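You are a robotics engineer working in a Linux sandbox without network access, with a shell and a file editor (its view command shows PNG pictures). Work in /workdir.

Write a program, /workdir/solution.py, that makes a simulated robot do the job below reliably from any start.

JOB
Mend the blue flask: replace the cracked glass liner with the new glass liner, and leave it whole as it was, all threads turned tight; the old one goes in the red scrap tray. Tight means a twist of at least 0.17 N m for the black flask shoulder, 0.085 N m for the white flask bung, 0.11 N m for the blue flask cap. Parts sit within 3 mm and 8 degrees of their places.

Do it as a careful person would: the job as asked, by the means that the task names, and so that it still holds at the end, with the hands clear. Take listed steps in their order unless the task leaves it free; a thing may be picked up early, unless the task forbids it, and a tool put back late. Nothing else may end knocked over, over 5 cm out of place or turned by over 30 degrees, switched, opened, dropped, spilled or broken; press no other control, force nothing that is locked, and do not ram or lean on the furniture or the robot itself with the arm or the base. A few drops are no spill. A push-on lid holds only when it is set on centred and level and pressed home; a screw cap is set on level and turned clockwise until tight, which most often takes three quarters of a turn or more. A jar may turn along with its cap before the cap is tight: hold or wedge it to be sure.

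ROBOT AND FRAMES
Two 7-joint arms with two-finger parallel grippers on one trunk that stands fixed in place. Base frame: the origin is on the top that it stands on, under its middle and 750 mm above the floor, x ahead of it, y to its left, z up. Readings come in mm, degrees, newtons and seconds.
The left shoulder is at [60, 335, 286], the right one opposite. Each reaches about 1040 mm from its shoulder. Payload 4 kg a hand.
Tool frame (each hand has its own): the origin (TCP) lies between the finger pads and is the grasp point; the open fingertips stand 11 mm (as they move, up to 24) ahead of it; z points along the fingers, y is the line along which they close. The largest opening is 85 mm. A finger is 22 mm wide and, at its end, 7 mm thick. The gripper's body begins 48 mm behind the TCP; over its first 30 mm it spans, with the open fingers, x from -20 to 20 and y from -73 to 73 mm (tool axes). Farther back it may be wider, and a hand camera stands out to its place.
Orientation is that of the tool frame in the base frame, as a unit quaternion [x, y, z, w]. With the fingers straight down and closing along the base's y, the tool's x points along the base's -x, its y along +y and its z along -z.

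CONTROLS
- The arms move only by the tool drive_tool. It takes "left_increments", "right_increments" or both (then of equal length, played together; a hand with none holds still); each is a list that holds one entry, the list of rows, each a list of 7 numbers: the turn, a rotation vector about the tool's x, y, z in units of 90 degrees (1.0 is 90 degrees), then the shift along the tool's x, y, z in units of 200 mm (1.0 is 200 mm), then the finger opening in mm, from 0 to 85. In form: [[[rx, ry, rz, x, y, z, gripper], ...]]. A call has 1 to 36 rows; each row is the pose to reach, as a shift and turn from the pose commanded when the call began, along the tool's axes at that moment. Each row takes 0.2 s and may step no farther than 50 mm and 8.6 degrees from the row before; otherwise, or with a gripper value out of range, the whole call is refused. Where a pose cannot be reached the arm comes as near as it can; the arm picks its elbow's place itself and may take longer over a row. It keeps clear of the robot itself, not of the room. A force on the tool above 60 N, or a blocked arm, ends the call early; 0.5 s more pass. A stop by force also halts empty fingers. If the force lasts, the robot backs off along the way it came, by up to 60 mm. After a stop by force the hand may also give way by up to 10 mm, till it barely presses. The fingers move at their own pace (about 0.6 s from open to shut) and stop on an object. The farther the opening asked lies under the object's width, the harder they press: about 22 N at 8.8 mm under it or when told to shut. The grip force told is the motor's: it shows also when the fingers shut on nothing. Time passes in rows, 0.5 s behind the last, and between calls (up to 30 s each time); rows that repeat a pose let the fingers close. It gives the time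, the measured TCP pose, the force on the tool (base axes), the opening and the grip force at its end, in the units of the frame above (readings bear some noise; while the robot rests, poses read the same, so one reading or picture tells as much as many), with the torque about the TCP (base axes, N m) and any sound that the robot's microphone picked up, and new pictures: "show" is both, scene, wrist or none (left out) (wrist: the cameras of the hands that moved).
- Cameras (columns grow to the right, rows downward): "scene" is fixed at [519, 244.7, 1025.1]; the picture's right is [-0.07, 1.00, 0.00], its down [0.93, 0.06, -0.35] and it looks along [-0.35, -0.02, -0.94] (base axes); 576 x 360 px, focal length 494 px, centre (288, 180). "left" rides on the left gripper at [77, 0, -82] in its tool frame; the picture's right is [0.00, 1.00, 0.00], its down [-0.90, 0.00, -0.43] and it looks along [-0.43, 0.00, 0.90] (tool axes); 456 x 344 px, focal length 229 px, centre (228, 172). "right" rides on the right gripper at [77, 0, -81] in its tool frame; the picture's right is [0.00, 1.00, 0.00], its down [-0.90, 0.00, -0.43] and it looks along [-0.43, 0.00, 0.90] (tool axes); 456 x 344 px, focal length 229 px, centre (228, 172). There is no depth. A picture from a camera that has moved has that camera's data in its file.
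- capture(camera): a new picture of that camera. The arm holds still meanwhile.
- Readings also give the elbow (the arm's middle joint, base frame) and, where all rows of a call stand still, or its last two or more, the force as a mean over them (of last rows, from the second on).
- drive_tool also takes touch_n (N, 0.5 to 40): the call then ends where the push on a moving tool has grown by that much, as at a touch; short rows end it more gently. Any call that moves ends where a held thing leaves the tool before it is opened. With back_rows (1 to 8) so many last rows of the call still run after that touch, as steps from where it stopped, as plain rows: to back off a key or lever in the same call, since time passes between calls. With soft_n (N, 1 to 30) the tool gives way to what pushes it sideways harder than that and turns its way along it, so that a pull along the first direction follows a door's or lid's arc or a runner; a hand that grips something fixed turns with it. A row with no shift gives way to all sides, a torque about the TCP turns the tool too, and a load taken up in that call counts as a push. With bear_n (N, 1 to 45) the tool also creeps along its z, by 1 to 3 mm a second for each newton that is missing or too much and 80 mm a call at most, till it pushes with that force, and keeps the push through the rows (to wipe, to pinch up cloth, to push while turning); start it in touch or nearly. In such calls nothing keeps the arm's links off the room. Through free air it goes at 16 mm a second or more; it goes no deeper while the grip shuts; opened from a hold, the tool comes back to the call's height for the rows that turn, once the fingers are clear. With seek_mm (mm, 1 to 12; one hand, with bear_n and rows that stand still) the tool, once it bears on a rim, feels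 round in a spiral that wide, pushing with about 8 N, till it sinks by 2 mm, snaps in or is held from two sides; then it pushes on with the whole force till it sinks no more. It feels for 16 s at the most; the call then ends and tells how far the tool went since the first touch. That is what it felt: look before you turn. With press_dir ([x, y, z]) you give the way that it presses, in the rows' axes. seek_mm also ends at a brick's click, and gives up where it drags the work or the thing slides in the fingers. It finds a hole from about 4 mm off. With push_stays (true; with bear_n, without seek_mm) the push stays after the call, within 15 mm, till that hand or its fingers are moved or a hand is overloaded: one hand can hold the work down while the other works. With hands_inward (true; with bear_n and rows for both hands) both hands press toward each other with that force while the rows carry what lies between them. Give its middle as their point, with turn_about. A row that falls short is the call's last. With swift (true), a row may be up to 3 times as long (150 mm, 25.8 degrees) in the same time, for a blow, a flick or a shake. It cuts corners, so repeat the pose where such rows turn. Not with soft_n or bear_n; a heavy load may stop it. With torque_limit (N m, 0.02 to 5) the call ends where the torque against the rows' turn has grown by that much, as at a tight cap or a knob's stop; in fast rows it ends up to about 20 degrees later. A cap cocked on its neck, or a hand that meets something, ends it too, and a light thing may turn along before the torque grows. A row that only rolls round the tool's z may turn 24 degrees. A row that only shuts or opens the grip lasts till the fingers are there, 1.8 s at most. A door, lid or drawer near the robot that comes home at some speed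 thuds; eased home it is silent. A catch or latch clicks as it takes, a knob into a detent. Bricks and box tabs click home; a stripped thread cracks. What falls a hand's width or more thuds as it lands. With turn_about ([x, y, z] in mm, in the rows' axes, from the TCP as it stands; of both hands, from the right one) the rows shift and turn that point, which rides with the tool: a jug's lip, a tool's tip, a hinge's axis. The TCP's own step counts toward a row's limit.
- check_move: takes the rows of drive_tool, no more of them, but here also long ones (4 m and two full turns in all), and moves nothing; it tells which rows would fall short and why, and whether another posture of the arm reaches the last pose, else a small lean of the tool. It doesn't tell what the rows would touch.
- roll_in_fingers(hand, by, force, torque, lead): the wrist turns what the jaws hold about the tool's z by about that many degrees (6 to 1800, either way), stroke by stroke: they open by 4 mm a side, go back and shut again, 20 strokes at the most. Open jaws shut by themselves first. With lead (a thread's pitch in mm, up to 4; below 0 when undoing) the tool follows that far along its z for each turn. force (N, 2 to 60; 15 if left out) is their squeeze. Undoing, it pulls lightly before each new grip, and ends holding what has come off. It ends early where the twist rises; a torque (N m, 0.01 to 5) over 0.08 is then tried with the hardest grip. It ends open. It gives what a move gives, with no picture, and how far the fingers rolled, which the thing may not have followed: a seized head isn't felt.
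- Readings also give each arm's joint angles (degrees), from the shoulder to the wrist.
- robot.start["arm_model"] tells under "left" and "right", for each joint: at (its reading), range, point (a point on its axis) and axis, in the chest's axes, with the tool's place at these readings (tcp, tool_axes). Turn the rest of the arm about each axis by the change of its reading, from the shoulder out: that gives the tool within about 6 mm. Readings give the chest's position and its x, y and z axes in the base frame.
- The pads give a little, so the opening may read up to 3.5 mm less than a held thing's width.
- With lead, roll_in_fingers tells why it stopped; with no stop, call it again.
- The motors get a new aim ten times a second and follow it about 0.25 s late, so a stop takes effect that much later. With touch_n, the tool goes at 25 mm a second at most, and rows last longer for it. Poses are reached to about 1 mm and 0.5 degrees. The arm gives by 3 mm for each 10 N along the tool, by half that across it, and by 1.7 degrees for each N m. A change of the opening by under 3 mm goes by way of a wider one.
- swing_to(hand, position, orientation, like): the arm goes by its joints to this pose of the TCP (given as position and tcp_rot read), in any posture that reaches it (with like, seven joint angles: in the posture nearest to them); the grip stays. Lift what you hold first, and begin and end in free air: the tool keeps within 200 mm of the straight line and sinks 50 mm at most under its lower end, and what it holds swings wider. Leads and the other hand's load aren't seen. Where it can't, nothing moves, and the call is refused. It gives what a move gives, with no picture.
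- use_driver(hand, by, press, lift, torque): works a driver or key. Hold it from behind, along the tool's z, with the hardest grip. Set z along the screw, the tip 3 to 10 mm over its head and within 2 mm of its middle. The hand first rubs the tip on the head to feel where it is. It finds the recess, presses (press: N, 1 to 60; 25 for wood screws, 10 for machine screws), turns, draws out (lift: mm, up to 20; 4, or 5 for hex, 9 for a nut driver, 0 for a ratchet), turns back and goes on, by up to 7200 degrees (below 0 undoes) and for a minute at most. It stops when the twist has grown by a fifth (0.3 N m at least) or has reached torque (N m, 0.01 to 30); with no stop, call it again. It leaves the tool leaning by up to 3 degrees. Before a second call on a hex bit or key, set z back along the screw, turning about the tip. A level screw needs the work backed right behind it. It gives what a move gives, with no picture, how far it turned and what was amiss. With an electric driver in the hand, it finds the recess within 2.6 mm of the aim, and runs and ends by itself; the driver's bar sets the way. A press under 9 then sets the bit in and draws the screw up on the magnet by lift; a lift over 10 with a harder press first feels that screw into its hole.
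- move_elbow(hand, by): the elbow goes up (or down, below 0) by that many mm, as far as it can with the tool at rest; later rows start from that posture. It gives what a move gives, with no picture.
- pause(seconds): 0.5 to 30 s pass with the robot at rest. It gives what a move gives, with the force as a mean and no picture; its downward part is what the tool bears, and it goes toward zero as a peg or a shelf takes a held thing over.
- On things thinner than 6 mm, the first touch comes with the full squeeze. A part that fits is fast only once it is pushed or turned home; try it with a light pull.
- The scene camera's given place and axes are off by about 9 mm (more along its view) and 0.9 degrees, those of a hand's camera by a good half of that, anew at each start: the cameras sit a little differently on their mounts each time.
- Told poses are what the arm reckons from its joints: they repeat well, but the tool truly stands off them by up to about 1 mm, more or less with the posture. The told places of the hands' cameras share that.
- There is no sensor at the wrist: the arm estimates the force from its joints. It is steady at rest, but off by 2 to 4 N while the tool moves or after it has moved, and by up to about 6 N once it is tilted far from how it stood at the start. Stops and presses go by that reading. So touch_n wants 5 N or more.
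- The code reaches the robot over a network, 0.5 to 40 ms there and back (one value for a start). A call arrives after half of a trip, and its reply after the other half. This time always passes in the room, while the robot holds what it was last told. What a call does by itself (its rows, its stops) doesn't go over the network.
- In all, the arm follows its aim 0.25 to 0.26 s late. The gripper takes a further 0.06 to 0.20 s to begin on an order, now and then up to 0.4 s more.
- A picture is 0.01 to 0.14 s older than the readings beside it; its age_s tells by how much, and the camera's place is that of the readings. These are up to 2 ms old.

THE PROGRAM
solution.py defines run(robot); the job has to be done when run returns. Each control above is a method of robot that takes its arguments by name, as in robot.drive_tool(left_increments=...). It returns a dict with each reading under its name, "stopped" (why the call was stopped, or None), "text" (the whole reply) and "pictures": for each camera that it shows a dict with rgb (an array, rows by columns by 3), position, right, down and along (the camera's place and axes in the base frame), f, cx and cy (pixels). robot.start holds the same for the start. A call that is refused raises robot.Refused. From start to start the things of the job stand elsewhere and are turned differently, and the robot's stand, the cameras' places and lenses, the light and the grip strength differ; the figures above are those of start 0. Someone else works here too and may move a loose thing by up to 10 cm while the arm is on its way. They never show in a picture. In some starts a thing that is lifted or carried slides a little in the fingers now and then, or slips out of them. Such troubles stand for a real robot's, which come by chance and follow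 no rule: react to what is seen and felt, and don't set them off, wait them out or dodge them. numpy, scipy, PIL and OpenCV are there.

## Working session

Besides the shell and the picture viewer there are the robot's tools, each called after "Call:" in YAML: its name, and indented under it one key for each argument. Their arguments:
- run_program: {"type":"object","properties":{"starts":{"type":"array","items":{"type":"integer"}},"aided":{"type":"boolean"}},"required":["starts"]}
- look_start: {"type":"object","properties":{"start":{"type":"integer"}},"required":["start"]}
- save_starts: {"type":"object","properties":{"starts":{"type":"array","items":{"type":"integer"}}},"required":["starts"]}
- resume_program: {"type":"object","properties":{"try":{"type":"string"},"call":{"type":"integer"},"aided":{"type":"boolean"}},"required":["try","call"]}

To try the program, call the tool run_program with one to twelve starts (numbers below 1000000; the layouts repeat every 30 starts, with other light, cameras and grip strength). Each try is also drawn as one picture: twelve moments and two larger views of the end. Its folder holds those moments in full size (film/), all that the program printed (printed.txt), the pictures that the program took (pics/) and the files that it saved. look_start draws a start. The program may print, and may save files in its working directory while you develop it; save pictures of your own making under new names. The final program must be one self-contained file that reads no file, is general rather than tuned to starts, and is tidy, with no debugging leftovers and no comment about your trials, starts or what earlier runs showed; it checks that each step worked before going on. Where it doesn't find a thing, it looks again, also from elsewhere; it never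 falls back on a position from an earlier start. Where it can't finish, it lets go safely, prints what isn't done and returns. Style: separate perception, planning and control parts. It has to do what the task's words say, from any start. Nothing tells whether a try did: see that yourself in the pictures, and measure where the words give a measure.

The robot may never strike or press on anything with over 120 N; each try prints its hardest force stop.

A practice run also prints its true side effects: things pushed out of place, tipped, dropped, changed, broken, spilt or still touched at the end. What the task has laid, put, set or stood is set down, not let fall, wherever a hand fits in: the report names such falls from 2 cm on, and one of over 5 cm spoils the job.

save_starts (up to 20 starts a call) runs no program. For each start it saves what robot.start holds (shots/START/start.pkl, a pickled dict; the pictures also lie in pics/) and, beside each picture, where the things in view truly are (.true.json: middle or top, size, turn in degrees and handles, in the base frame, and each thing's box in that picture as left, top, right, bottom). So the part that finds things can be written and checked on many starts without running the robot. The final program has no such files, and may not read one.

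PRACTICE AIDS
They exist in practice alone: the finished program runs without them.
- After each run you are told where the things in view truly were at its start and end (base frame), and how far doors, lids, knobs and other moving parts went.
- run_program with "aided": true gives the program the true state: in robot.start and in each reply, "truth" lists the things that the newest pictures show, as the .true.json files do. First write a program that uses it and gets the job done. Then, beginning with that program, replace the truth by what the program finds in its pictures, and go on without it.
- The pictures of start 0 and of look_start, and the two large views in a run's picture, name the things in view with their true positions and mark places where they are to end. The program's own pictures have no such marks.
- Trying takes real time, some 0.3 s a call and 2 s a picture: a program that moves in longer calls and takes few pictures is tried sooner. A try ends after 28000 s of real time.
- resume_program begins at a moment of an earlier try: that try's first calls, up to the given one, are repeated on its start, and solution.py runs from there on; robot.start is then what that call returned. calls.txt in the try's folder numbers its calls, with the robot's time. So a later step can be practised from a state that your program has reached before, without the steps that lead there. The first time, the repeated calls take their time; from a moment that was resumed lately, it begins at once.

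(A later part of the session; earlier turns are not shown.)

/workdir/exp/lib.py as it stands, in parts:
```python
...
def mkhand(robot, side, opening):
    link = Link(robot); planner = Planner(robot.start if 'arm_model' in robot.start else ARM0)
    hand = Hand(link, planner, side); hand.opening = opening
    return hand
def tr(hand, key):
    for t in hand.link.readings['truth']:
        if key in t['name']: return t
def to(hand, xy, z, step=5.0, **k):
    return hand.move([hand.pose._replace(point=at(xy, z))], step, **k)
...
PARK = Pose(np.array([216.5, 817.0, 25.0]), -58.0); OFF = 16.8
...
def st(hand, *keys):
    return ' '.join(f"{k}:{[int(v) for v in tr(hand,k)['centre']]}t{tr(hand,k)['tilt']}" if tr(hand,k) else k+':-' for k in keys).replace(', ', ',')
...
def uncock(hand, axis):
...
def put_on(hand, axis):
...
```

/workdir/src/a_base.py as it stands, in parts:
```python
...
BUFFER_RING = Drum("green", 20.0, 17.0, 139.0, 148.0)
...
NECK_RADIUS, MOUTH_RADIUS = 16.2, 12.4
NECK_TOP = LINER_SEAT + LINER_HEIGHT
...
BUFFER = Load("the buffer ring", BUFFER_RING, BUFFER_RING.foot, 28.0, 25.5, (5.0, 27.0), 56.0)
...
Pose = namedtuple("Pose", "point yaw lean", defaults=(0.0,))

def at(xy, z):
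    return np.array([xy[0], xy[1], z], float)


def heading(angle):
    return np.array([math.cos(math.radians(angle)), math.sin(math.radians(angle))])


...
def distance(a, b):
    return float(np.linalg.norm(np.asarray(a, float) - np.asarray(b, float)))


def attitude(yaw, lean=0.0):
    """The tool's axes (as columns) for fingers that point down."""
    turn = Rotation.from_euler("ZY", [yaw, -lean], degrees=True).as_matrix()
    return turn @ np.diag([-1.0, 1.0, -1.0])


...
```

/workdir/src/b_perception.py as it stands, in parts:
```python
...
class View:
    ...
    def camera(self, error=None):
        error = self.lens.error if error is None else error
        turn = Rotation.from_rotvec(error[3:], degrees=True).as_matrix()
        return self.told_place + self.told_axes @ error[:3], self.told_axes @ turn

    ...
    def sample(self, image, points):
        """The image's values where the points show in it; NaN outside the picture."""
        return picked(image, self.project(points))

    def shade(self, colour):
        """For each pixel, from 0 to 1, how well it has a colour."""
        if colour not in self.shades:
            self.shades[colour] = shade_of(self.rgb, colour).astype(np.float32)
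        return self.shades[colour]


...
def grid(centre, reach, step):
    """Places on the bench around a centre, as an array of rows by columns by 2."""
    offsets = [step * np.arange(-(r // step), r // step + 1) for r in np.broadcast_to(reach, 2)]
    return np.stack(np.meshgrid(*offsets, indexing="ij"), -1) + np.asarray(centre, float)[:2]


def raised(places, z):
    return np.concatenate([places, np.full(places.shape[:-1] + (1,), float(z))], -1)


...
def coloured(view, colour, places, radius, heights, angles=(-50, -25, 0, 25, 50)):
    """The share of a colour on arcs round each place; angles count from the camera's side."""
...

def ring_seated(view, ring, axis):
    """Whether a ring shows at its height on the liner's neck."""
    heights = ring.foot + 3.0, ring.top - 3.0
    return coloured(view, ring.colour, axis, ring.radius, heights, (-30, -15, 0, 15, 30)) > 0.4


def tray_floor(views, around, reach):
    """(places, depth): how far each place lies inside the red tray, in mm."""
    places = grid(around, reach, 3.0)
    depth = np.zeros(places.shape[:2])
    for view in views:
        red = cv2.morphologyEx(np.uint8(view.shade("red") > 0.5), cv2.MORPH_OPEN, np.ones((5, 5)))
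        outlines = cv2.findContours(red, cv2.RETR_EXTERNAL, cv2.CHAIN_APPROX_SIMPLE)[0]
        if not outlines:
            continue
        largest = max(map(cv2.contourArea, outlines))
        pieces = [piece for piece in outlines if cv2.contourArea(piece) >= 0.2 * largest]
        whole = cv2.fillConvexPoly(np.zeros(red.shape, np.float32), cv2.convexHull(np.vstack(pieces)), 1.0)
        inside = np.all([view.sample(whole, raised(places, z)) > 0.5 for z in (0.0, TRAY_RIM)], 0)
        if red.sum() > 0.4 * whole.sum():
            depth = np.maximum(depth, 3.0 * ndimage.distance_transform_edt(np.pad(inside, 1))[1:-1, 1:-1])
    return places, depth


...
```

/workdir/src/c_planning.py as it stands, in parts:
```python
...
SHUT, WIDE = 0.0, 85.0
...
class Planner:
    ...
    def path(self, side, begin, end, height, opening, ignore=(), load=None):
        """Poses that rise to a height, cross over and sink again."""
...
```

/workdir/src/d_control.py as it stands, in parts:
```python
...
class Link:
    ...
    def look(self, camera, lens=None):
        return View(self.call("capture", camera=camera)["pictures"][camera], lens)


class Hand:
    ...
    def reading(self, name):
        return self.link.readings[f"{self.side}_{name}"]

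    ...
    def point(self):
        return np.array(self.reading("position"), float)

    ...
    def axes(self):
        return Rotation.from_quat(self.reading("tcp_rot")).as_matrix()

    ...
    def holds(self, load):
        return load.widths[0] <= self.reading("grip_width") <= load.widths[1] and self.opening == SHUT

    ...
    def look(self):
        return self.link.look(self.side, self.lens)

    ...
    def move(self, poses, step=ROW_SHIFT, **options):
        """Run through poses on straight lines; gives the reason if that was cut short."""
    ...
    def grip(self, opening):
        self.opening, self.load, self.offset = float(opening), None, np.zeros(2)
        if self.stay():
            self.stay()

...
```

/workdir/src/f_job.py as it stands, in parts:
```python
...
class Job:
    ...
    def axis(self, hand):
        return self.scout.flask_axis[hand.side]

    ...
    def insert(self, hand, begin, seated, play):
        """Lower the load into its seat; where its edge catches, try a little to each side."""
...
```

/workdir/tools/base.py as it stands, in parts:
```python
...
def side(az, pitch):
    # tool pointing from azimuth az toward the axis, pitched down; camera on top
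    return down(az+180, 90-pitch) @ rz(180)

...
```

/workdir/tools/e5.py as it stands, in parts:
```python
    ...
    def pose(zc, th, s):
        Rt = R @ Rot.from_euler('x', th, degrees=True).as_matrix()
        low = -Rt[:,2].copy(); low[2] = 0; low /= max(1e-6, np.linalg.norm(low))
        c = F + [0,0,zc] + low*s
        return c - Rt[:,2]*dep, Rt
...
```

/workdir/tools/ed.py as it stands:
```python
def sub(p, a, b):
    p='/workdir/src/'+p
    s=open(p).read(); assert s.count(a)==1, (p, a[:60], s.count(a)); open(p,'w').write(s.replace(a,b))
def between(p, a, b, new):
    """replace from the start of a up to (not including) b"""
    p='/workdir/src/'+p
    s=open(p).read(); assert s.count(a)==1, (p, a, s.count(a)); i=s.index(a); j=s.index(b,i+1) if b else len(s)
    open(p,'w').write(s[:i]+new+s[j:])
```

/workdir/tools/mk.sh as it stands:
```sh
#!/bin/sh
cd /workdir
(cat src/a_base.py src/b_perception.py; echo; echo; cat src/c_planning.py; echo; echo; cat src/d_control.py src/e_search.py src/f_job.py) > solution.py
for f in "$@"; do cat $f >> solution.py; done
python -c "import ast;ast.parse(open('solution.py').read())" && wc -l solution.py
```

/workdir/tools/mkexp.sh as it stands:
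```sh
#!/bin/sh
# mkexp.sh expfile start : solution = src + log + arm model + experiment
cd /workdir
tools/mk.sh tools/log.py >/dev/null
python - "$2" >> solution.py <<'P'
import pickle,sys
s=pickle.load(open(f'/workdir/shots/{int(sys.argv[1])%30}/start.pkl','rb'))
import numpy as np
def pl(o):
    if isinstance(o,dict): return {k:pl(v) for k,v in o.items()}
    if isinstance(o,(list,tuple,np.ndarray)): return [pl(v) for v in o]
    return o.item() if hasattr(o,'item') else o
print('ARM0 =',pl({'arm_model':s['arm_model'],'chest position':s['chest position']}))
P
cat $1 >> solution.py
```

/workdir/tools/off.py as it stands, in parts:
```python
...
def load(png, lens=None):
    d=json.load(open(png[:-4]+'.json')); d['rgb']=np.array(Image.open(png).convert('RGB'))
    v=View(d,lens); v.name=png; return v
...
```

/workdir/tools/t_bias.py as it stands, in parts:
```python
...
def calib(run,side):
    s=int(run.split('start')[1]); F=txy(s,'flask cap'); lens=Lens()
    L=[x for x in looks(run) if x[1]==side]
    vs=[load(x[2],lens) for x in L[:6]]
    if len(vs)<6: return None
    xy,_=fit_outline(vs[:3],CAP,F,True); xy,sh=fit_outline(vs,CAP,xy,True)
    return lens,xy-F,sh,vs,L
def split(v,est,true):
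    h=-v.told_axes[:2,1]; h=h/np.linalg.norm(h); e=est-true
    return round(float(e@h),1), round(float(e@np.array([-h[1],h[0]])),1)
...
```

```bash
cd /workdir && cut -c1-170 runs/012_start9/printed.txt; for r in 019 020 021 022 023 024; do echo == $r; cut -c1-200 runs/${r}_start22/printed.txt | head -40; done
```

```text
[234.0] grip right p=[174.6, -51.3, 260.4] yaw=-45.0 F=[1.1, 0.4, 0.4] T=[0.08, 0.2, 0.0] w=56.0 g=0.0 q7=68.2 
       new glass liner [113.0, 182.0, 75.0] [53.0, 53.0, 150.0] 68.0 0 [0.0, 150.0]
       green buffer ring [174.0, -51.0, 143.0] [40.0, 40.0, 9.0] 89.0 0 [139.0, 148.0]
       yellow centring ring [174.0, -51.0, 153.0] [40.0, 40.0, 10.0] 92.0 0 [148.0, 158.0]
       orange lip seal [174.0, -51.0, 164.0] [40.0, 40.0, 11.0] 90.0 0 [158.0, 169.0]
       black flask shoulder [264.0, -328.0, 30.0] [64.0, 64.0, 52.0] -17.0 0 [4.0, 57.0]
       white flask bung [273.0, -259.0, 19.0] [38.0, 38.0, 30.0] -12.0 0 [4.0, 34.0]
       blue flask cap [273.0, -135.0, 24.0] [60.0, 60.0, 48.0] 88.0 0 [0.0, 48.0]
       cracked glass liner [174.0, -52.0, 91.0] [53.0, 53.0, 150.0] 89.0 0 [16.0, 166.0]
       scrap tray [256.0, -294.0, 4.0] [194.0, 134.0] 93.0
       blue flask case [175.0, -51.0, 69.0] [60.0, 60.0, 122.0] 89.0 0 [8.0, 130.0]
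       red scrap tray [256.0, -294.0, 18.0] [200.0, 140.0, 35.0] 93.0 0 [0.0, 35.0]
[237.3] grip right p=[174.7, -50.7, 165.1] yaw=-45.0 F=[-0.2, 2.1, 0.0] T=[-0.13, 0.18, -0.01] w=46.1 g=0.1 q7=70.8 
[238.5] grip right p=[174.7, -50.7, 165.1] yaw=-45.0 F=[-0.5, 1.6, 0.6] T=[-0.05, 0.16, -0.01] w=41.9 g=0.0 q7=70.8 
[239.7] grip right p=[174.7, -50.7, 165.0] yaw=-45.0 F=[-0.7, 2.6, 0.3] T=[-0.17, 0.13, 0.01] w=39.2 g=0.5 q7=70.8 
[240.6] grip right p=[174.7, -50.6, 165.1] yaw=-45.0 F=[-0.2, 2.2, 0.4] T=[-0.11, 0.17, 0.0] w=39.2 g=14.2 q7=70.8 
       green buffer ring [175.0, -51.0, 143.0] [40.0, 40.0, 9.0] 89.0 0 [138.0, 148.0]
[241.5] lift right p=[174.3, -51.2, 168.3] yaw=-45.0 F=[0.5, 1.7, 0.8] T=[-0.15, 0.21, 0.11] w=39.2 g=14.0 q7=70.6 
       green buffer ring [174.0, -51.0, 146.0] [40.0, 40.0, 9.0] 89.0 0 [142.0, 151.0]
       yellow centring ring [174.0, -51.0, 156.0] [40.0, 40.0, 10.0] 92.0 0 [151.0, 161.0]
       orange lip seal [174.0, -51.0, 167.0] [40.0, 40.0, 11.0] 90.0 0 [161.0, 172.0]
[242.4] lift right p=[175.4, -51.8, 172.4] yaw=-45.0 F=[0.7, 2.0, -0.3] T=[-0.22, 0.2, 0.0] w=39.2 g=14.0 q7=70.6 
       green buffer ring [175.0, -52.0, 150.0] [40.0, 40.0, 9.0] 89.0 0 [146.0, 155.0]
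       yellow centring ring [175.0, -52.0, 160.0] [40.0, 40.0, 10.0] 92.0 0 [155.0, 165.0]
       orange lip seal [175.0, -51.0, 171.0] [40.0, 40.0, 11.0] 90.0 0 [165.0, 176.0]
[243.8] lift right p=[174.8, -50.5, 179.3] yaw=-45.0 F=[-1.3, 1.2, 0.6] T=[-0.02, 0.02, -0.08] w=39.2 g=13.7 q7=70.2 
       green buffer ring [175.0, -51.0, 157.0] [40.0, 40.0, 9.0] 89.0 0 [153.0, 162.0]
       yellow centring ring [175.0, -51.0, 167.0] [40.0, 40.0, 10.0] 92.0 0 [162.0, 172.0]
       orange lip seal [174.0, -50.0, 178.0] [40.0, 40.0, 11.0] 90.0 0 [172.0, 183.0]
[246.5] lift right p=[174.3, -50.9, 199.9] yaw=-45.0 F=[-0.3, 0.3, 0.3] T=[-0.02, 0.12, 0.03] w=39.2 g=13.0 q7=69.4 
       green buffer ring [174.0, -51.0, 143.0] [40.0, 40.0, 9.0] 89.0 0 [139.0, 148.0]
       yellow centring ring [174.0, -51.0, 188.0] [40.0, 40.0, 10.0] 92.0 0 [182.0, 193.0]
       orange lip seal [174.0, -51.0, 198.0] [40.0, 40.0, 11.0] 90.0 0 [193.0, 204.0]
== 019
trial 160.5 38
[104.2] shut right p=[174.9, -99.9, 160.8] yaw=-29.8 F=[-1.0, -0.8, -0.6] T=[0.14, -0.23, 0.22] w=39.6 g=2.6 q7=97.1 
[106.0] move right p=[174.8, -99.7, 192.8] yaw=-29.8 F=[0.0, 0.8, -2.2] T=[-0.21, 0.02, 0.02] w=37.5 g=0.0 q7=90.1  STOP=stopped in row 4 (right hand): the held thing left the tool; the commanded pose
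[106.0] up right p=[174.8, -99.7, 192.8] yaw=-29.8 F=[0.0, 0.8, -2.2] T=[-0.21, 0.02, 0.02] w=37.5 g=0.0 q7=90.1  STOP=stopped in row 4 (right hand): the held thing left the tool; the commanded pose i
       green:[176, -99, 143] y-77 t0  cracked:[175, -100, 91] y-79 t0
[109.5] held right p=[174.8, -99.7, 192.8] yaw=-29.8 F=[-0.4, 0.9, -2.3] T=[-0.15, -0.03, 0.07] w=37.5 g=0.1 q7=90.1 
       green:[176, -99, 143] y-77 t0  cracked:[175, -100, 91] y-79 t0
[111.7] move right p=[174.8, -99.2, 169.7] yaw=-29.8 F=[0.0, -0.4, 1.5] T=[0.17, -0.05, 0.06] w=38.0 g=0.0 q7=94.9  STOP=stopped in row 8 (right hand): the force on the tool changed by as much as was 
[111.7] down right p=[174.8, -99.2, 169.7] yaw=-29.8 F=[0.0, -0.4, 1.5] T=[0.17, -0.05, 0.06] w=38.0 g=0.0 q7=94.9  STOP=stopped in row 8 (right hand): the force on the tool changed by as much as was 
       green:[176, -100, 143] y-77 t0
trial 160.5 36
[116.6] shut right p=[174.9, -99.5, 161.0] yaw=-29.9 F=[0.1, -0.7, 0.0] T=[0.0, -0.06, 0.13] w=39.1 g=7.5 q7=96.2 
[118.3] move right p=[175.0, -99.8, 193.2] yaw=-29.9 F=[-0.1, 0.5, -0.5] T=[-0.04, 0.06, 0.0] w=36.3 g=0.5 q7=89.8  STOP=stopped in row 4 (right hand): the held thing left the tool; the commanded pose
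[118.3] up right p=[175.0, -99.8, 193.2] yaw=-29.9 F=[-0.1, 0.5, -0.5] T=[-0.04, 0.06, 0.0] w=36.3 g=0.5 q7=89.8  STOP=stopped in row 4 (right hand): the held thing left the tool; the commanded pose i
       green:[175, -100, 169] y-78 t0  cracked:[175, -100, 91] y-78 t0
[121.9] held right p=[175.1, -99.9, 193.2] yaw=-29.9 F=[-0.6, 0.4, -0.2] T=[-0.05, -0.01, 0.11] w=36.3 g=1.0 q7=89.9 
       green:[175, -100, 169] y-78 t0  cracked:[175, -100, 91] y-78 t0
[123.2] move right p=[175.6, -99.0, 186.1] yaw=-29.9 F=[-0.1, 0.1, -1.8] T=[-0.12, -0.08, 0.26] w=38.4 g=3.4 q7=91.1  STOP=stopped in row 4 (right hand): the force on the tool changed by as much as wa
[123.2] down right p=[175.6, -99.0, 186.1] yaw=-29.9 F=[-0.1, 0.1, -1.8] T=[-0.12, -0.08, 0.26] w=38.4 g=3.4 q7=91.1  STOP=stopped in row 4 (right hand): the force on the tool changed by as much as wa
       green:[175, -100, 143] y-77 t0
trial 160.5 33
[128.5] shut right p=[174.6, -98.8, 161.1] yaw=-29.9 F=[0.1, 0.1, 0.3] T=[-0.02, -0.06, 0.04] w=39.1 g=14.0 q7=94.5 
[129.8] up right p=[175.4, -100.0, 192.2] yaw=-29.9 F=[-1.2, 0.5, -1.4] T=[-0.19, -0.16, 0.12] w=36.1 g=7.6 q7=89.0 
       green:[175, -100, 173] y-77 t0  cracked:[175, -100, 96] y-77 t0
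[133.3] held right p=[175.5, -100.1, 192.7] yaw=-29.9 F=[-1.0, 0.0, 0.2] T=[-0.07, -0.17, 0.2] w=33.6 g=1.4 q7=89.0 
       green:[176, -100, 170] y-76 t0  cracked:[175, -100, 91] y-77 t0
[134.0] move right p=[175.4, -99.9, 192.3] yaw=-29.9 F=[-0.3, 0.2, 0.8] T=[-0.21, 0.05, -0.12] w=33.1 g=1.0 q7=89.0  STOP=stopped in row 1 (right hand): the held thing left the tool; the commanded pos
[134.0] down right p=[175.4, -99.9, 192.3] yaw=-29.9 F=[-0.3, 0.2, 0.8] T=[-0.21, 0.05, -0.12] w=33.1 g=1.0 q7=89.0  STOP=stopped in row 1 (right hand): the held thing left the tool; the commanded pos
       green:[176, -100, 143] y-78 t0
trial 160.5 28
[139.0] shut right p=[175.0, -99.2, 160.8] yaw=-29.9 F=[-0.6, -0.4, -0.5] T=[0.15, -0.03, 0.05] w=39.1 g=24.5 q7=95.3 
[141.0] up right p=[174.6, -99.8, 192.5] yaw=-30.0 F=[-0.2, -0.4, -0.6] T=[0.18, 0.17, 0.11] w=36.1 g=18.4 q7=88.7 
       green:[176, -101, 173] y-77 t0  cracked:[175, -100, 98] y-77 t1
[144.5] held right p=[174.7, -99.8, 192.5] yaw=-30.0 F=[-0.1, -0.9, -1.1] T=[0.22, 0.03, 0.16] w=35.6 g=18.1 q7=88.6 
       green:[176, -101, 173] y-76 t1  cracked:[175, -100, 97] y-76 t1
[145.7] move right p=[174.7, -99.1, 186.4] yaw=-30.0 F=[-0.4, 0.5, -1.1] T=[-0.01, 0.0, 0.16] w=36.1 g=18.5 q7=89.5  STOP=stopped in row 3 (right hand): the force on the tool changed by as much as was
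[145.7] down right p=[174.7, -99.1, 186.4] yaw=-30.0 F=[-0.4, 0.5, -1.1] T=[-0.01, 0.0, 0.16] w=36.1 g=18.5 q7=89.5  STOP=stopped in row 3 (right hand): the force on the tool changed by as much as was
       green:[175, -100, 143] y-76 t0
== 020
[104.7] shut right p=[175.0, -99.9, 160.8] yaw=-29.8 F=[-1.0, -0.8, -0.2] T=[0.22, -0.18, 0.22] w=39.6 g=23.5 q7=97.1 
[105.9] move right p=[174.2, -99.1, 210.6] yaw=-29.7 F=[0.0, 1.1, -2.1] T=[-0.22, 0.02, 0.13] w=33.1 g=0.2 q7=86.8  STOP=stopped in row 1 (right hand): the held thing left the tool; the commanded pose
[105.9] up right p=[174.2, -99.1, 210.6] yaw=-29.7 F=[0.0, 1.1, -2.1] T=[-0.22, 0.02, 0.13] w=33.1 g=0.2 q7=86.8  STOP=stopped in row 1 (right hand): the held thing left the tool; the commanded pose i
       green:[175, -100, 143] y-80 t0  cracked:[176, -100, 91] y-79 t0
[109.4] held right p=[174.2, -99.0, 210.6] yaw=-29.7 F=[-0.2, 1.0, -2.2] T=[-0.17, 0.06, 0.05] w=30.8 g=0.1 q7=86.8 
       green:[175, -100, 143] y-80 t0  cracked:[176, -100, 91] y-79 t0
== 021
trial 37.0
   z=167.7 w=40.5 g=11.0  green:[175, -101, 153] y-76 t0  cracked:[175, -100, 101] y-75 t0
   z=170.2 w=40.5 g=9.6  green:[175, -101, 155] y-76 t0  cracked:[175, -100, 103] y-75 t0
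   z=172.7 w=40.5 g=9.3  green:[174, -101, 158] y-76 t0  cracked:[175, -100, 106] y-75 t0
   z=174.6 w=40.5 g=9.3  green:[174, -101, 159] y-76 t0  cracked:[175, -100, 107] y-75 t0
   z=176.4 w=40.5 g=9.4  green:[174, -101, 161] y-76 t0  cracked:[175, -100, 109] y-75 t0
   z=177.7 w=40.5 g=9.9  green:[174, -101, 163] y-76 t0  cracked:[175, -100, 111] y-75 t0
   z=179.9 w=40.5 g=9.5  green:[174, -101, 165] y-76 t0  cracked:[175, -100, 113] y-75 t0
   z=181.6 w=40.5 g=9.0  green:[174, -101, 167] y-76 t0  cracked:[175, -100, 115] y-75 t0
   z=184.8 w=40.5 g=9.2  green:[174, -101, 170] y-76 t0  cracked:[175, -100, 118] y-75 t0
   z=189.9 w=40.5 g=9.3  green:[174, -101, 175] y-76 t0  cracked:[175, -100, 123] y-75 t0
== 022
trial 37.2
   z=179.1 w=39.1 g=4.4  green:[175, -100, 162] y-77 t0  cracked:[175, -100, 91] y-77 t0
   z=181.3 w=39.1 g=3.6  green:[175, -100, 164] y-77 t0  cracked:[175, -100, 91] y-77 t0
   z=183.2 w=39.1 g=4.3  green:[175, -100, 166] y-77 t0  cracked:[175, -100, 91] y-77 t0
   z=185.2 w=38.4 g=2.5  green:[175, -100, 166] y-77 t0  cracked:[175, -100, 91] y-77 t0
   z=187.4 w=38.4 g=1.9  green:[175, -99, 166] y-77 t0  cracked:[175, -100, 91] y-77 t0
   z=189.6 w=38.4 g=1.3  green:[175, -99, 165] y-77 t0  cracked:[175, -100, 91] y-77 t0
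   z=190.9 w=37.3 g=0.1 LEFT green:[175, -100, 143] y-78 t0  cracked:[175, -100, 91] y-77 t0
   z=192.9 w=37.3 g=0.0  green:[175, -100, 143] y-78 t0  cracked:[175, -100, 91] y-77 t0
   z=194.8 w=37.3 g=0.1  green:[175, -100, 143] y-78 t0  cracked:[175, -100, 91] y-77 t0
   z=201.1 w=37.3 g=0.0  green:[175, -100, 143] y-78 t0  cracked:[175, -100, 91] y-77 t0
trial 36.4
   z=178.9 w=39.6 g=6.3  green:[175, -100, 162] y-77 t0  cracked:[176, -100, 91] y-77 t0
   z=180.8 w=39.6 g=6.9  green:[175, -99, 164] y-77 t0  cracked:[176, -100, 91] y-77 t0
   z=182.9 w=38.9 g=4.9  green:[175, -99, 166] y-77 t0  cracked:[176, -100, 91] y-77 t0
   z=185.1 w=38.0 g=3.0  green:[175, -99, 166] y-77 t0  cracked:[176, -100, 91] y-77 t0
   z=187.1 w=38.4 g=3.3  green:[175, -99, 166] y-77 t1  cracked:[176, -100, 91] y-77 t0
   z=189.0 w=38.4 g=3.6  green:[175, -99, 165] y-76 t2  cracked:[176, -100, 91] y-77 t0
   z=190.9 w=36.3 g=0.0  green:[176, -100, 143] y-76 t1  cracked:[176, -100, 91] y-77 t0
   z=190.9 w=36.3 g=0.1 LEFT green:[176, -100, 143] y-76 t0  cracked:[176, -100, 91] y-77 t0
   z=193.2 w=36.3 g=0.0  green:[176, -100, 143] y-76 t0  cracked:[176, -100, 91] y-77 t0
   z=199.2 w=36.3 g=0.2  green:[176, -100, 143] y-76 t0  cracked:[176, -100, 91] y-77 t0
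trial 35.5
   z=179.7 w=39.1 g=8.5  green:[176, -100, 163] y-76 t0  cracked:[175, -100, 91] y-76 t0
   z=181.7 w=39.1 g=8.5  green:[176, -100, 165] y-76 t0  cracked:[175, -99, 91] y-76 t0
   z=184.1 w=36.8 g=2.1  green:[175, -100, 166] y-75 t1  cracked:[175, -99, 91] y-76 t0
   z=185.6 w=36.3 g=2.5 LEFT green:[175, -100, 167] y-76 t1  cracked:[175, -99, 91] y-76 t0
   z=187.9 w=36.1 g=0.3  green:[175, -100, 169] y-75 t2  cracked:[175, -100, 91] y-76 t0
   z=189.1 w=36.1 g=0.6  green:[175, -100, 169] y-76 t0  cracked:[175, -100, 91] y-76 t0
   z=191.7 w=36.1 g=0.9  green:[176, -99, 170] y-76 t0  cracked:[175, -100, 91] y-76 t0
   z=193.5 w=36.1 g=1.4  green:[175, -99, 171] y-76 t1  cracked:[175, -100, 91] y-76 t0
   z=195.6 w=35.2 g=0.0  green:[175, -99, 165] y-75 t9  cracked:[175, -100, 91] y-76 t0
   z=201.9 w=35.2 g=0.0  green:[175, -100, 143] y-76 t0  cracked:[175, -100, 91] y-76 t0
== 023
t1
    p=[174.5 -99.6 259.5] w=29.9 g=0.0  green:[183, -92, 160] y-66 t57  cracked:[175, -99, 91] y-79 t0
   hold p=[174.5 -99.6 259.5] w=29.9 g=0.1  green:[183, -92, 160] y-66 t57  cracked:[175, -99, 91] y-79 t0
not restored
== 024
t5
    p=[175.2 -99.9 190.8] w=36.8 g=7.3  green:[175, -100, 173] y-78 t0  cracked:[175, -100, 96] y-79 t0
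    p=[175.4 -99.7 190.6] w=48.3 g=1.3 stopped in row 2 (right hand): the held thing left the tool; green:[175, -100, 143] y-78 t1  cracked:[175, -100, 91] y-78 t0
    p=[175.4 -99.8 190.9] w=32.9 g=0.1  green:[175, -99, 143] y-78 t0  cracked:[175, -100, 91] y-78 t0
    p=[ 175.3 -100.   194. ] w=32.9 g=0.1  green:[175, -99, 143] y-78 t0  cracked:[175, -100, 91] y-78 t0
    p=[175.6 -99.8 203.4] w=32.9 g=0.1  green:[175, -99, 143] y-78 t0  cracked:[175, -100, 91] y-78 t0
   hold p=[ 175.5 -100.1  203.1] w=32.9 g=0.1  green:[175, -99, 143] y-78 t0  cracked:[175, -100, 91] y-78 t0
t3
    p=[175.  -99.7 191.9] w=36.8 g=18.7  green:[175, -100, 174] y-77 t1  cracked:[175, -100, 99] y-77 t0
    p=[175.  -99.7 191.6] w=29.9 g=0.1  green:[175, -100, 143] y-72 t0  cracked:[175, -100, 91] y-75 t0
    p=[174.5 -99.1 202.2] w=29.9 g=0.0  green:[175, -100, 143] y-72 t0  cracked:[175, -100, 91] y-75 t0
   hold p=[175.1 -99.7 202.3] w=29.9 g=0.1  green:[175, -100, 143] y-72 t0  cracked:[175, -100, 91] y-75 t0
t4
    p=[ 175.  -100.2  179. ] w=39.1 g=12.0  green:[176, -101, 162] y-73 t0  cracked:[175, -100, 91] y-75 t0
   tilt p=[176.1 -96.4 178.7] w=39.1 g=11.3  green:[175, -100, 162] y-72 t12  cracked:[175, -100, 91] y-75 t0
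    p=[176.1 -96.5 181.5] w=39.1 g=12.0  green:[175, -100, 165] y-72 t12  cracked:[175, -100, 91] y-75 t0
    p=[176.5 -97.2 184.9] w=39.1 g=11.9  green:[175, -101, 168] y-72 t12  cracked:[175, -100, 91] y-75 t0
    p=[176.5 -97.1 187.3] w=34.5 g=1.4 stopped in row 1 (right hand): the held thing left the tool; green:[174, -100, 169] y-75 t8  cracked:[174, -101, 91] y-75 t1
    p=[176.3 -97.4 189.9] w=34.7 g=1.4  green:[174, -101, 171] y-75 t6  cracked:[175, -101, 92] y-75 t1
    p=[176.6 -97.  193. ] w=34.0 g=0.3  green:[173, -102, 167] y-74 t14  cracked:[175, -100, 91] y-75 t0
    p=[176.6 -97.3 202.9] w=34.0 g=0.1  green:[173, -102, 163] y-72 t33  cracked:[175, -100, 91] y-75 t0
   hold p=[176.7 -97.2 202.9] w=34.0 g=0.1  green:[173, -103, 163] y-71 t34  cracked:[175, -100, 91] y-75 t0
not restored
```

```bash
cd /workdir && cat > exp/e17.py <<'P'
def leaning(hand, xy, z, lean, shift):
    yaw = hand.pose.yaw
    c = at(xy - np.sign(lean)*shift*heading(yaw), z)
    return Pose(c - 16.5*attitude(yaw, lean)[:, 2], yaw, lean)
def run(robot):
    hand = mkhand(robot, 'left', 56.0); axis = np.array([175.3, 648.6])
    hand.pose = Pose(hand.point, PARK.yaw)
    for w, r, a, sg in ((34.5,0,0,1),(34.5,0,0,-1),(34.5,1.5,0,1),(34.5,1.5,180,1),(34.5,1.5,90,1)):
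        if not put_on(hand, axis): continue
        g = tr(hand,'green')
        if g['centre'][2] > 150 and g['tilt'] > 15:
            if not uncock(hand, axis): break
            continue
        X, Y = hand.axes[:2, 0], hand.axes[:2, 1]
        xy = axis + r*(heading(a)[0]*X + heading(a)[1]*Y)
        hand.grip(46.0); to(hand, xy, 205.0, 20.0); to(hand, xy, 159.5, touch_n=7.0); hand.grip(w)
        print('RESULT off', w, r, a, sg, hand.reading('grip_width'), hand.point)
        to(hand, xy, 175.0, 8.0)
        for z, lean, shift in ((162, 10, 0), (164, 15, 1), (165.5, 20, 1.8), (168, 22, 2.3), (171, 22, 2.5), (174, 22, 3), (178, 22, 4), (186, 22, 4)):
            p = leaning(hand, xy, z, sg*lean, shift)
            s = hand.move([p]); 
            if s: hand.move([p])
            hand.look(); print(f"RESULT    {z} {lean} {'*' if s else ''} w{hand.reading('grip_width')} g{hand.reading('grasp_force')} {st(hand,'green','new','case')}")
        hand.grip(SHUT)
        hand.move([Pose(at(axis, 215.0), -110.0)])
        hand.look(); print(f"RESULT    w{hand.reading('grip_width')} {st(hand,'green','new')}")
        if not hand.holds(BUFFER): return
        hand.move([Pose(at(PARK.point, 215.0), PARK.yaw), Pose(at(PARK.point, 40.0), PARK.yaw)])
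        to(hand, PARK.point[:2], 18.0, touch_n=6.0); print('RESULT park', hand.point[2]); hand.grip(50.0)
P
cat exp/lib.py exp/e17.py > exp/cur.py; tools/mkexp.sh exp/cur.py 8
```

```text
(no output)
```

Call:
resume_program:
  try: "035_start8"
  call: 140
  aided: true

```text
start 8: the program ran to its end; ended at 302 s after 40 calls; force stops 0; side effects: none; picture: runs/054_start8/film.png
truly, at the start (base frame, mm): new glass liner middle [58.0, 685.0, 75.0], turned 60.0 degrees; black flask shoulder middle [175.0, 650.0, 146.0], turned 90.0 degrees; blue flask cap middle [175.0, 650.0, 171.0], turned 90.0 degrees; scrap tray top [270.0, 355.0, 4.0], turned 115.0 degrees; address label middle [144.0, 120.0, 75.0], turned 90.0 degrees; brown mailer right inner wall middle [233.0, -19.0, 2.0], turned to 0.0 degrees (shut 90.0, open 0.0); brown mailer right front ear middle [329.0, -107.0, 2.0], turned to -0.0 degrees (shut 90.0, open 0.0); brown mailer right wall top middle [233.0, -57.0, 2.0], turned to 0.0 degrees (shut 90.0, open 0.0); brown mailer right outer wall middle [233.0, -96.0, 2.0], turned to 0.0 degrees (shut 90.0, open 0.0); label feeder middle [104.0, 120.0, 38.0], turned 90.0 degrees; blue flask case middle [175.0, 650.0, 69.0], turned 90.0 degrees; brown mailer front wall middle [330.0, -230.0, 2.0], turned to 0.0 degrees (shut 90.0, open 0.0); flask leaflet middle [-104.0, 533.0, 133.0], turned 89.0 degrees; brown mailer right back ear middle [137.0, -107.0, 2.0], turned to 0.0 degrees (shut 90.0, open 0.0); brown mailer middle [233.0, -230.0, 2.0], turned 90.0 degrees
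truly, at the end (base frame, mm): new glass liner middle [174.0, 649.0, 91.0], turned 160.0 degrees; green buffer ring middle [178.0, 656.0, 162.0], turned 115.0 degrees; yellow centring ring middle [288.0, 580.0, 5.0], turned -28.0 degrees; orange lip seal middle [288.0, 580.0, 16.0], turned -28.0 degrees; black flask shoulder middle [273.0, 734.0, 26.0], turned 51.0 degrees; blue flask cap middle [273.0, 734.0, 51.0], turned 51.0 degrees; cracked glass liner middle [266.0, 359.0, 79.0], turned 3.0 degrees; scrap tray top [270.0, 355.0, 4.0], turned 115.0 degrees; blue flask case middle [175.0, 649.0, 69.0], turned 104.0 degrees; flask leaflet middle [-104.0, 533.0, 133.0], turned 89.0 degrees; red scrap tray middle [270.0, 355.0, 18.0], turned 115.0 degrees; red stopper box middle [215.0, -570.0, 14.0], turned 174.0 degrees
truly, parts that move: brown mailer right inner wall turns from 90 (shut) to 0 (open) degrees: 0 at the start, 0 to 0 on the way, 0 at the end; brown mailer right front ear turns from 90 (shut) to 0 (open) degrees: -0 at the start, -0 to -0 on the way, -0 at the end; brown mailer right wall top turns from 90 (shut) to 0 (open) degrees: 0 at the start, 0 to 0 on the way, 0 at the end; brown mailer right outer wall turns from 90 (shut) to 0 (open) degrees: 0 at the start, 0 to 0 on the way, 0 at the end; brown mailer front wall turns from 90 (shut) to 0 (open) degrees: 0 at the start, 0 to 0 on the way, 0 at the end; brown mailer right back ear turns from 90 (shut) to 0 (open) degrees: 0 at the start, 0 to 0 on the way, 0 at the end
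  w40.3 g12.2 green:[176,651,168]t22 new:[175,649,91]t0 case:[175,649,69]t0
#28 [294.7] l n=1  p=[178.3, 656.4, 186.7] yaw=-110 tilt=22.2 F=[-0.1, 0.8, -0.1] w=39.7  
#29 look left new:[175,649,91]y160t0 green:[176,651,171]y106t22 yellow:[288,580,5]y-28t0 orange:[288,580,16]y-28t0 shoulder:[273,734,26]y51t0 cap:[273,734,51]y51t0 cracked:[266,359,79]y3t0 case:[175,649,69]y104t0 tray:[270,355,18]y115t0
RESULT    171 22  w39.7 g11.2 green:[176,651,171]t22 new:[175,649,91]t0 case:[175,649,69]t0
#30 [295.9] l n=1  p=[178.7, 657.0, 189.2] yaw=-110 tilt=22.2 F=[-0.9, 0.7, -0.5] w=42.4 STOP the held thing left the tool; the comman 
#31 [296.6] l n=1  p=[178.8, 657.1, 189.2] yaw=-110 tilt=22.2 F=[-0.2, 0.8, -0.8] w=39.9  
#32 look left new:[175,649,91]y160t0 green:[178,655,165]y111t47 yellow:[288,580,5]y-28t0 orange:[288,580,16]y-28t0 shoulder:[273,734,26]y51t0 cap:[273,734,51]y51t0 cracked:[266,359,79]y3t0 case:[175,649,69]y104t0 tray:[270,355,18]y115t0
RESULT    174 22 * w39.9 g11.9 green:[178,655,165]t47 new:[175,649,91]t0 case:[175,649,69]t0
#33 [297.3] l n=1  p=[178.4, 658.6, 193.8] yaw=-110 tilt=22.1 F=[-0.2, 0.6, -0.8] w=40.3  
#34 look left new:[175,649,91]y160t0 green:[178,657,169]y111t47 yellow:[288,580,5]y-28t0 orange:[288,580,16]y-28t0 shoulder:[273,734,26]y51t0 cap:[273,734,51]y51t0 cracked:[266,359,79]y3t0 case:[175,649,69]y104t0 tray:[270,355,18]y115t0
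RESULT    178 22  w40.3 g11.9 green:[178,657,169]t47 new:[175,649,91]t0 case:[175,649,69]t0
#35 [298.6] l n=1  p=[178.4, 658.2, 201.4] yaw=-110 tilt=22.1 F=[-0.2, -0.3, 0.0] w=33.6 STOP the held thing left the tool; the comman 
#36 [299.8] l n=1  p=[178.3, 658.1, 201.3] yaw=-110 tilt=22.1 F=[-0.7, -0.2, 0.5] w=34.4  
#37 look left new:[175,649,91]y160t0 green:[179,656,162]y115t50 yellow:[288,580,5]y-28t0 orange:[288,580,16]y-28t0 shoulder:[273,734,26]y51t0 cap:[273,734,51]y51t0 cracked:[266,359,79]y3t0 case:[175,649,69]y104t0 tray:[270,355,18]y115t0
RESULT    186 22 * w34.4 g0.0 green:[179,656,162]t50 new:[175,649,91]t0 case:[175,649,69]t0
#38 [300.9] l n=1  p=[178.7, 657.9, 201.3] yaw=-110 tilt=22.1 F=[0.1, 1.0, -0.1] w=0.0  
#39 [302.0] l n=3  p=[175.8, 648.3, 215.3] yaw=-110 tilt=0.2 F=[-0.6, 2.6, 1.0] w=0.0  
#40 look left new:[174,649,91]y160t0 green:[178,656,162]y115t50 yellow:[288,580,5]y-28t0 orange:[288,580,16]y-28t0 shoulder:[273,734,26]y51t0 cap:[273,734,51]y51t0 cracked:[266,359,79]y3t0 case:[175,649,69]y104t0 tray:[270,355,18]y115t0
RESULT    w0.0 green:[178,656,162]t50 new:[174,649,91]t0
```

```bash
cd /workdir && grep RESULT runs/054_start8/printed.txt
```

```text
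RESULT on [-0.1 -0.4] 189.9 green:[175,649,143]t0 new:[175,649,91]t0
RESULT off 34.5 0 0 1 40.3 [175.1 648.8 160. ]
RESULT    162 10  w40.3 g12.4 green:[175,649,162]t10 new:[175,649,91]t0 case:[175,649,69]t0
RESULT    164 15  w40.3 g12.5 green:[176,650,164]t15 new:[175,649,91]t0 case:[175,649,69]t0
RESULT    165.5 20  w40.3 g12.4 green:[176,651,165]t20 new:[175,649,91]t0 case:[175,649,69]t0
RESULT    168 22  w40.3 g12.2 green:[176,651,168]t22 new:[175,649,91]t0 case:[175,649,69]t0
RESULT    171 22  w39.7 g11.2 green:[176,651,171]t22 new:[175,649,91]t0 case:[175,649,69]t0
RESULT    174 22 * w39.9 g11.9 green:[178,655,165]t47 new:[175,649,91]t0 case:[175,649,69]t0
RESULT    178 22  w40.3 g11.9 green:[178,657,169]t47 new:[175,649,91]t0 case:[175,649,69]t0
RESULT    186 22 * w34.4 g0.0 green:[179,656,162]t50 new:[175,649,91]t0 case:[175,649,69]t0
RESULT    w0.0 green:[178,656,162]t50 new:[174,649,91]t0
```

```bash
cd /workdir && python - <<'P'
import re,glob
for f in sorted(glob.glob('runs/0[3-5]*/printed.txt')):
    L=[]
    for l in open(f):
        m=re.match(r'#(\d+) \[([\d.]+)\] \w* ?n=(\d+) (.*?)p=\[([^]]*)\] yaw=(-?\d+).*w=([\d.]+)(.*)',l)
        if m: L.append((int(m[1]),float(m[2]),int(m[3]),[float(v) for v in m[5].split(',')],float(m[7]),'STOP' in m[8],int(m[6])))
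    for i,r in enumerate(L[:-3]):
        if 158<r[3][2]<162 and 38.5<r[4]<41 and 176<L[i+1][3][2]<180:
            print(f.split('/')[1], r[0], r[6], ' '.join(f"{q[3][2]:.1f}/{q[4]}{'*' if q[5] else ''}" for q in L[i:i+9] if 150<q[3][2]<200))
P
```

```text
035_start0 112 -120 160.6/39.9 178.0/39.9 190.0/37.2 191.2/18.3
035_start22 99 -117 160.1/40.5 178.1/40.5 191.0/34.7 192.0/18.4* 192.0/18.4
035_start8 86 -110 160.1/40.3 177.7/40.3 190.5/37.6 191.5/18.5
038_start8 1 -110 160.0/40.3 178.2/40.3 191.5/34.4 191.7/18.5 195.5/18.5 194.4/18.5 195.2/18.5 195.2/40.7
038_start8 15 -110 160.0/40.3 178.4/40.3 190.8/37.2 192.1/18.5 194.9/18.5 195.3/18.5 195.4/18.5 195.4/18.5
038_start8 33 -110 160.0/40.3 178.1/40.3 191.0/34.9 192.5/18.5 199.8/18.5 194.4/18.5 195.5/18.5 194.6/18.5 195.5/18.5
038_start8 56 -110 160.5/40.3 178.0/34.0 177.7/38.0* 177.6/39.9
043_start8 12 -110 160.0/40.3 177.6/40.3 190.7/37.2 191.8/18.5
043_start8 38 -110 160.2/40.3 178.3/40.3 191.0/37.2 191.9/18.5* 192.0/18.5
043_start8 65 -110 160.1/39.9 177.5/39.9 190.2/37.6 189.8/36.8
044_start8 12 -110 160.2/40.3 177.6/40.3 190.6/36.8 191.7/18.5
044_start8 38 -110 160.0/40.3 178.3/40.3 190.9/34.9 191.8/18.5
048_start0 109 -119 159.7/40.5 177.7/39.9 190.4/35.1 191.4/18.3
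048_start22 99 -116 160.3/40.0 178.4/40.0 191.1/37.3 191.7/18.4
051_start8 18 -110 160.4/39.9 178.2/34.0* 191.0/34.9 191.3/18.1
051_start8 42 -110 160.2/39.7 177.9/39.7 190.5/37.6 190.1/37.2 190.8/37.6 193.6/37.2 193.2/37.2 194.0/34.0 194.6/34.4*
051_start8 72 -110 160.3/39.7 178.0/39.7 190.9/33.2 191.8/18.1
051_start8 119 -110 159.9/40.3 177.9/40.3 191.4/38.4 191.5/37.2 190.5/38.0 193.5/38.4 193.8/38.4 193.4/38.4 197.2/38.0
052_start8 19 -110 160.3/39.3 178.3/39.3 183.3/37.6 191.2/37.6* 191.3/37.6 198.1/36.8 185.0/39.3 185.5/46.4
052_start8 33 -110 160.7/39.9 177.7/48.3* 177.7/39.9 183.4/39.9 190.6/38.0 197.4/38.4* 197.4/39.3 184.3/39.3 184.4/46.4
052_start8 48 -110 160.7/39.3 177.9/38.0* 178.0/39.3 184.2/39.3 191.1/38.0 198.1/35.3 183.6/38.9
```

```bash
cd /workdir && cp -r src src_bak2 && cat tools/ed.py && cat tools/t_bias.py | head -50
```

```text
def sub(p, a, b):
    p='/workdir/src/'+p
    s=open(p).read(); assert s.count(a)==1, (p, a[:60], s.count(a)); open(p,'w').write(s.replace(a,b))
def between(p, a, b, new):
    """replace from the start of a up to (not including) b"""
    p='/workdir/src/'+p
    s=open(p).read(); assert s.count(a)==1, (p, a, s.count(a)); i=s.index(a); j=s.index(b,i+1) if b else len(s)
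    open(p,'w').write(s[:i]+new+s[j:])
import sys; sys.path.insert(0,'/workdir/tools')
from off import *
def looks(run):
    L=[l.split() for l in open(f'{run}/printed.txt') if re.match(r'#\d+ look',l)]
    fs=[f for f in sorted(glob.glob(f'{run}/pics/*.png')) if '/000_' not in f]
    assert len(L)==len(fs),(len(L),len(fs))
    out=[]
    for l,f in zip(L,fs):
        T={m[1]:(np.array([int(m[2]),int(m[3]),int(m[4])],float),int(m[6])) for w in l[3:] if (m:=re.match(r'(\w+):\[(-?\d+),(-?\d+),(-?\d+)\]y(-?\d+)t(\d+)',w))}
        out.append((int(l[0][1:]),l[2],f,T))
    return out
def calib(run,side):
    s=int(run.split('start')[1]); F=txy(s,'flask cap'); lens=Lens()
    L=[x for x in looks(run) if x[1]==side]
    vs=[load(x[2],lens) for x in L[:6]]
    if len(vs)<6: return None
    xy,_=fit_outline(vs[:3],CAP,F,True); xy,sh=fit_outline(vs,CAP,xy,True)
    return lens,xy-F,sh,vs,L
def split(v,est,true):
    h=-v.told_axes[:2,1]; h=h/np.linalg.norm(h); e=est-true
    return round(float(e@h),1), round(float(e@np.array([-h[1],h[0]])),1)
if __name__=='__main__':
  for run in sys.argv[1:]:
    for side in ('left','right'):
        c=calib(run,side)
        if not c: continue
        lens,d,sh,vs,L=c
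        print(run,side,'lens',lens.error.round(1),'axis err',d.round(1),round(sh,2),'yaws',[round(bearing(-v.told_axes[:2,1])) for v in vs[:3]])
        res={}
        for n,_,f,T in L[6:]:
            v=load(f,lens)
            for key,drum,z in (('orange',lowered(LIP_SEAL,148),16),('green',lowered(BUFFER_RING,139),5),('cap',lowered(CAP,120),51),('new',None,75),('new',None,91)):
                if key in T and abs(T[key][0][2]-z)<1.5 and distance(T[key][0][:2],v.told_place[:2])<120 and v.told_place[2]<(260 if drum else 330):
                    t=T[key][0][:2]
                    e=locate([v],drum,t,6.) if drum else locate_mouth(v,z+75.,t,6.)
                    if e is not None: res.setdefault(key+str(z),[]).append(split(v,e,t))
        for k,r in res.items(): print('   ',k,'ahead,left',r[:9])
```

```bash
cd /workdir && PYTHONPATH=tools python - <<'P'
from ed import *
between('b_perception.py','def ring_seated(','def tray_floor(','''def ring_shows(view, ring, axis, play=0.0):
    """Whether the near side of a ring shows at its height, about an axis."""
    places = grid(axis, play, 1.0)
    angles = (-30, -15, 0, 15, 30)
    return max(coloured(view, ring.colour, places, ring.radius, (ring.foot + 3.0, ring.top - 3.0), angles).max(),
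               coloured(view, ring.colour, places, (ring.radius + ring.bore) / 2, [ring.top], angles).max()) > 0.6


def perches(ring, axis):
    """The ways in which a loose ring can rest on the neck: level, or cocked on the rim."""
    half = (ring.top - ring.foot) / 2
    for z in np.arange(ring.foot + half, NECK_TOP + half + 1.0, 4.5):
        yield Perch(at(axis, z), 0.0, 0.0)
    for tilt in np.arange(20.0, 61.0, 5.0):
        aside = NECK_RADIUS + heading(tilt) @ (-ring.bore, half)
        for toward in np.arange(0.0, 360.0, 15.0):
            yield Perch(at(axis + aside * heading(toward), NECK_TOP - np.interp(tilt, (35, 55), (2.5, 5.5))),
                        tilt, toward)


def perch_likeness(views, ring, axis, perch):
    """The share of a perched ring that has its colour, of what the neck does not hide."""
    circle = np.array([heading(angle) for angle in range(0, 360, 10)]) * (ring.radius + ring.bore) / 2
    turn = Rotation.from_euler("ZY", [perch.toward, perch.tilt], degrees=True)
    points = perch.middle + turn.apply(np.vstack([raised(circle, z) for z in (-3.0, 3.0)]))
    shown = []
    for view in views:
        rays = view.camera()[0] - points
        parts = np.linspace(0.0, 1.0, 6)[:, None] * np.maximum(NECK_TOP - points[:, 2], 0.0) / rays[:, 2]
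        passing = np.linalg.norm((points + parts[..., None] * rays)[..., :2] - axis, axis=-1).min(0)
        shown += list(view.sample(view.shade(ring.colour), points[
            (passing > NECK_RADIUS) | (points[:, 2] > NECK_TOP)]))
    return np.nan_to_num(shown).mean()


def find_perch(views, ring, axis):
    """How a ring rests on the neck, or None if it is not there."""
    likeness, perch = max(((perch_likeness(views, ring, axis, perch), perch) for perch in perches(ring, axis)),
                          key=lambda option: option[0])
    print("DBG perch", round(likeness, 2), perch)
    return perch if likeness > 0.35 else None


''')
sub('a_base.py','''

def at(xy, z):''','''
# How a ring rests: the place of its middle, its tilt and the heading of its low side.
Perch = namedtuple("Perch", "middle tilt toward")


def at(xy, z):''')
P
tools/mk.sh; cat tools/off.py | head -30
cat > tools/t_perch.py <<'P'
import sys; sys.path.insert(0,'/workdir/tools')
from t_bias import *
lens=calib('runs/035_start8','left')[0]
def looks2(run):
    L=[l.split() for l in open(f'{run}/printed.txt') if re.match(r'#\d+ look',l)]
    fs=[f for f in sorted(glob.glob(f'{run}/pics/*.png')) if '/000_' not in f]
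    fs=fs[-len(L):]
    return [(int(l[0][1:]),f,{m[1]:(np.array([int(m[2]),int(m[3]),int(m[4])],float),int(m[6])) for w in l[3:] if (m:=re.match(r'(\w+):\[(-?\d+),(-?\d+),(-?\d+)\]y(-?\d+)t(\d+)',w))}) for l,f in zip(L,fs)]
for run in sys.argv[1:]:
    for n,f,T in looks2(run):
        v=load(f,lens)
        if 'green' in T and v.told_place[2]>285 and distance(v.told_place[:2],(175,649))<90:
            print(run,n,T['green'],end=' '); find_perch([v],BUFFER_RING,np.array([175.3,648.8]))
P
python tools/t_perch.py runs/051_start8 runs/053_start8 runs/054_start8
```

```text
1535 solution.py
"""offline helpers"""
import json,glob,pickle,re,sys,os
import numpy as np
from PIL import Image, ImageDraw
exec(''.join(open(f'/workdir/src/{n}').read() for n in ('a_base.py','b_perception.py','c_planning.py')))
def load(png, lens=None):
    d=json.load(open(png[:-4]+'.json')); d['rgb']=np.array(Image.open(png).convert('RGB'))
    v=View(d,lens); v.name=png; return v
def truth(s):
    T={}
    for f in glob.glob(f'/workdir/shots/{s%30}/pics/*.true.json'):
        for t in json.load(open(f))['things']: T[t['name']]=t
    return T
def txy(s,key):
    for n,t in truth(s).items():
        if key in n: return np.array(t.get('centre',t.get('top'))[:2])
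def overlay(view, pts, scale=3, colour=(255,255,0), im=None):
    im=im or Image.fromarray(view.rgb.astype(np.uint8)).resize((view.rgb.shape[1]*scale,view.rgb.shape[0]*scale),Image.BICUBIC)
    d=ImageDraw.Draw(im)
    for u,v in (np.asarray(pts)+.5)*scale:
        if np.isfinite(u): d.ellipse((u-1,v-1,u+1,v+1),fill=colour)
    return im
def montage(ims,cols,out):
    w=max(i.width for i in ims); h=max(i.height for i in ims)
    M=Image.new('RGB',(w*cols,h*((len(ims)+cols-1)//cols)))
    for i,im in enumerate(ims): M.paste(im,((i%cols)*w,(i//cols)*h))
    M.save(out)
runs/051_start8 8 (array([176., 649., 192.]), 1) DBG perch 0.67 Perch(middle=array([174.04330174, 644.10993825, 163.5       ]), tilt=np.float64(35.0), toward=np.float64(255.0))
runs/051_start8 14 (array([175., 649., 160.]), 8) DBG perch 0.95 Perch(middle=array([175.3, 648.8, 157. ]), tilt=0.0, toward=0.0)
runs/051_start8 32 (array([175., 648., 191.]), 1) DBG perch 0.69 Perch(middle=array([173.72902308, 642.93703432, 162.75      ]), tilt=np.float64(40.0), toward=np.float64(255.0))
runs/051_start8 38 (array([176., 650., 143.]), 0) DBG perch 0.8 Perch(middle=array([175.3, 648.8, 143.5]), tilt=0.0, toward=0.0)
runs/051_start8 62 (array([175., 648., 192.]), 0) DBG perch 0.72 Perch(middle=array([173.72902308, 642.93703432, 162.75      ]), tilt=np.float64(40.0), toward=np.float64(255.0))
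runs/051_start8 68 (array([176., 648., 143.]), 0) DBG perch 0.71 Perch(middle=array([175.3, 648.8, 143.5]), tilt=0.0, toward=0.0)
runs/051_start8 86 (array([175., 648., 191.]), 1) DBG perch 0.76 Perch(middle=array([173.72902308, 642.93703432, 162.75      ]), tilt=np.float64(40.0), toward=np.float64(255.0))
runs/051_start8 92 (array([175., 648., 164.]), 24) DBG perch 0.83 Perch(middle=array([174.41784195, 647.27205744, 163.5       ]), tilt=np.float64(20.0), toward=np.float64(240.0))
runs/051_start8 98 (array([174., 644., 196.]), 3) DBG perch 0.61 Perch(middle=array([168.18966039, 646.89479024, 162.        ]), tilt=np.float64(45.0), toward=np.float64(195.0))
runs/051_start8 109 (array([175., 649., 191.]), 0) DBG perch 0.64 Perch(middle=array([173.72902308, 642.93703432, 162.75      ]), tilt=np.float64(40.0), toward=np.float64(255.0))
runs/051_start8 115 (array([175., 650., 143.]), 0) DBG perch 0.89 Perch(middle=array([175.3, 648.8, 143.5]), tilt=0.0, toward=0.0)
runs/053_start8 8 (array([176., 650., 191.]), 1) DBG perch 0.7 Perch(middle=array([174.04330174, 644.10993825, 163.5       ]), tilt=np.float64(35.0), toward=np.float64(255.0))
runs/053_start8 14 (array([175., 649., 143.]), 0) DBG perch 0.9 Perch(middle=array([175.3, 648.8, 148. ]), tilt=0.0, toward=0.0)
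runs/054_start8 8 (array([176., 649., 192.]), 2) DBG perch 0.67 Perch(middle=array([174.04330174, 644.10993825, 163.5       ]), tilt=np.float64(35.0), toward=np.float64(255.0))
runs/054_start8 14 (array([175., 649., 143.]), 0) DBG perch 0.9 Perch(middle=array([175.3, 648.8, 148. ]), tilt=0.0, toward=0.0)
runs/054_start8 40 (array([178., 656., 162.]), 50) DBG perch 0.88 Perch(middle=array([178.98058262, 655.1749561 , 162.        ]), tilt=np.float64(45.0), toward=np.float64(60.0))
```

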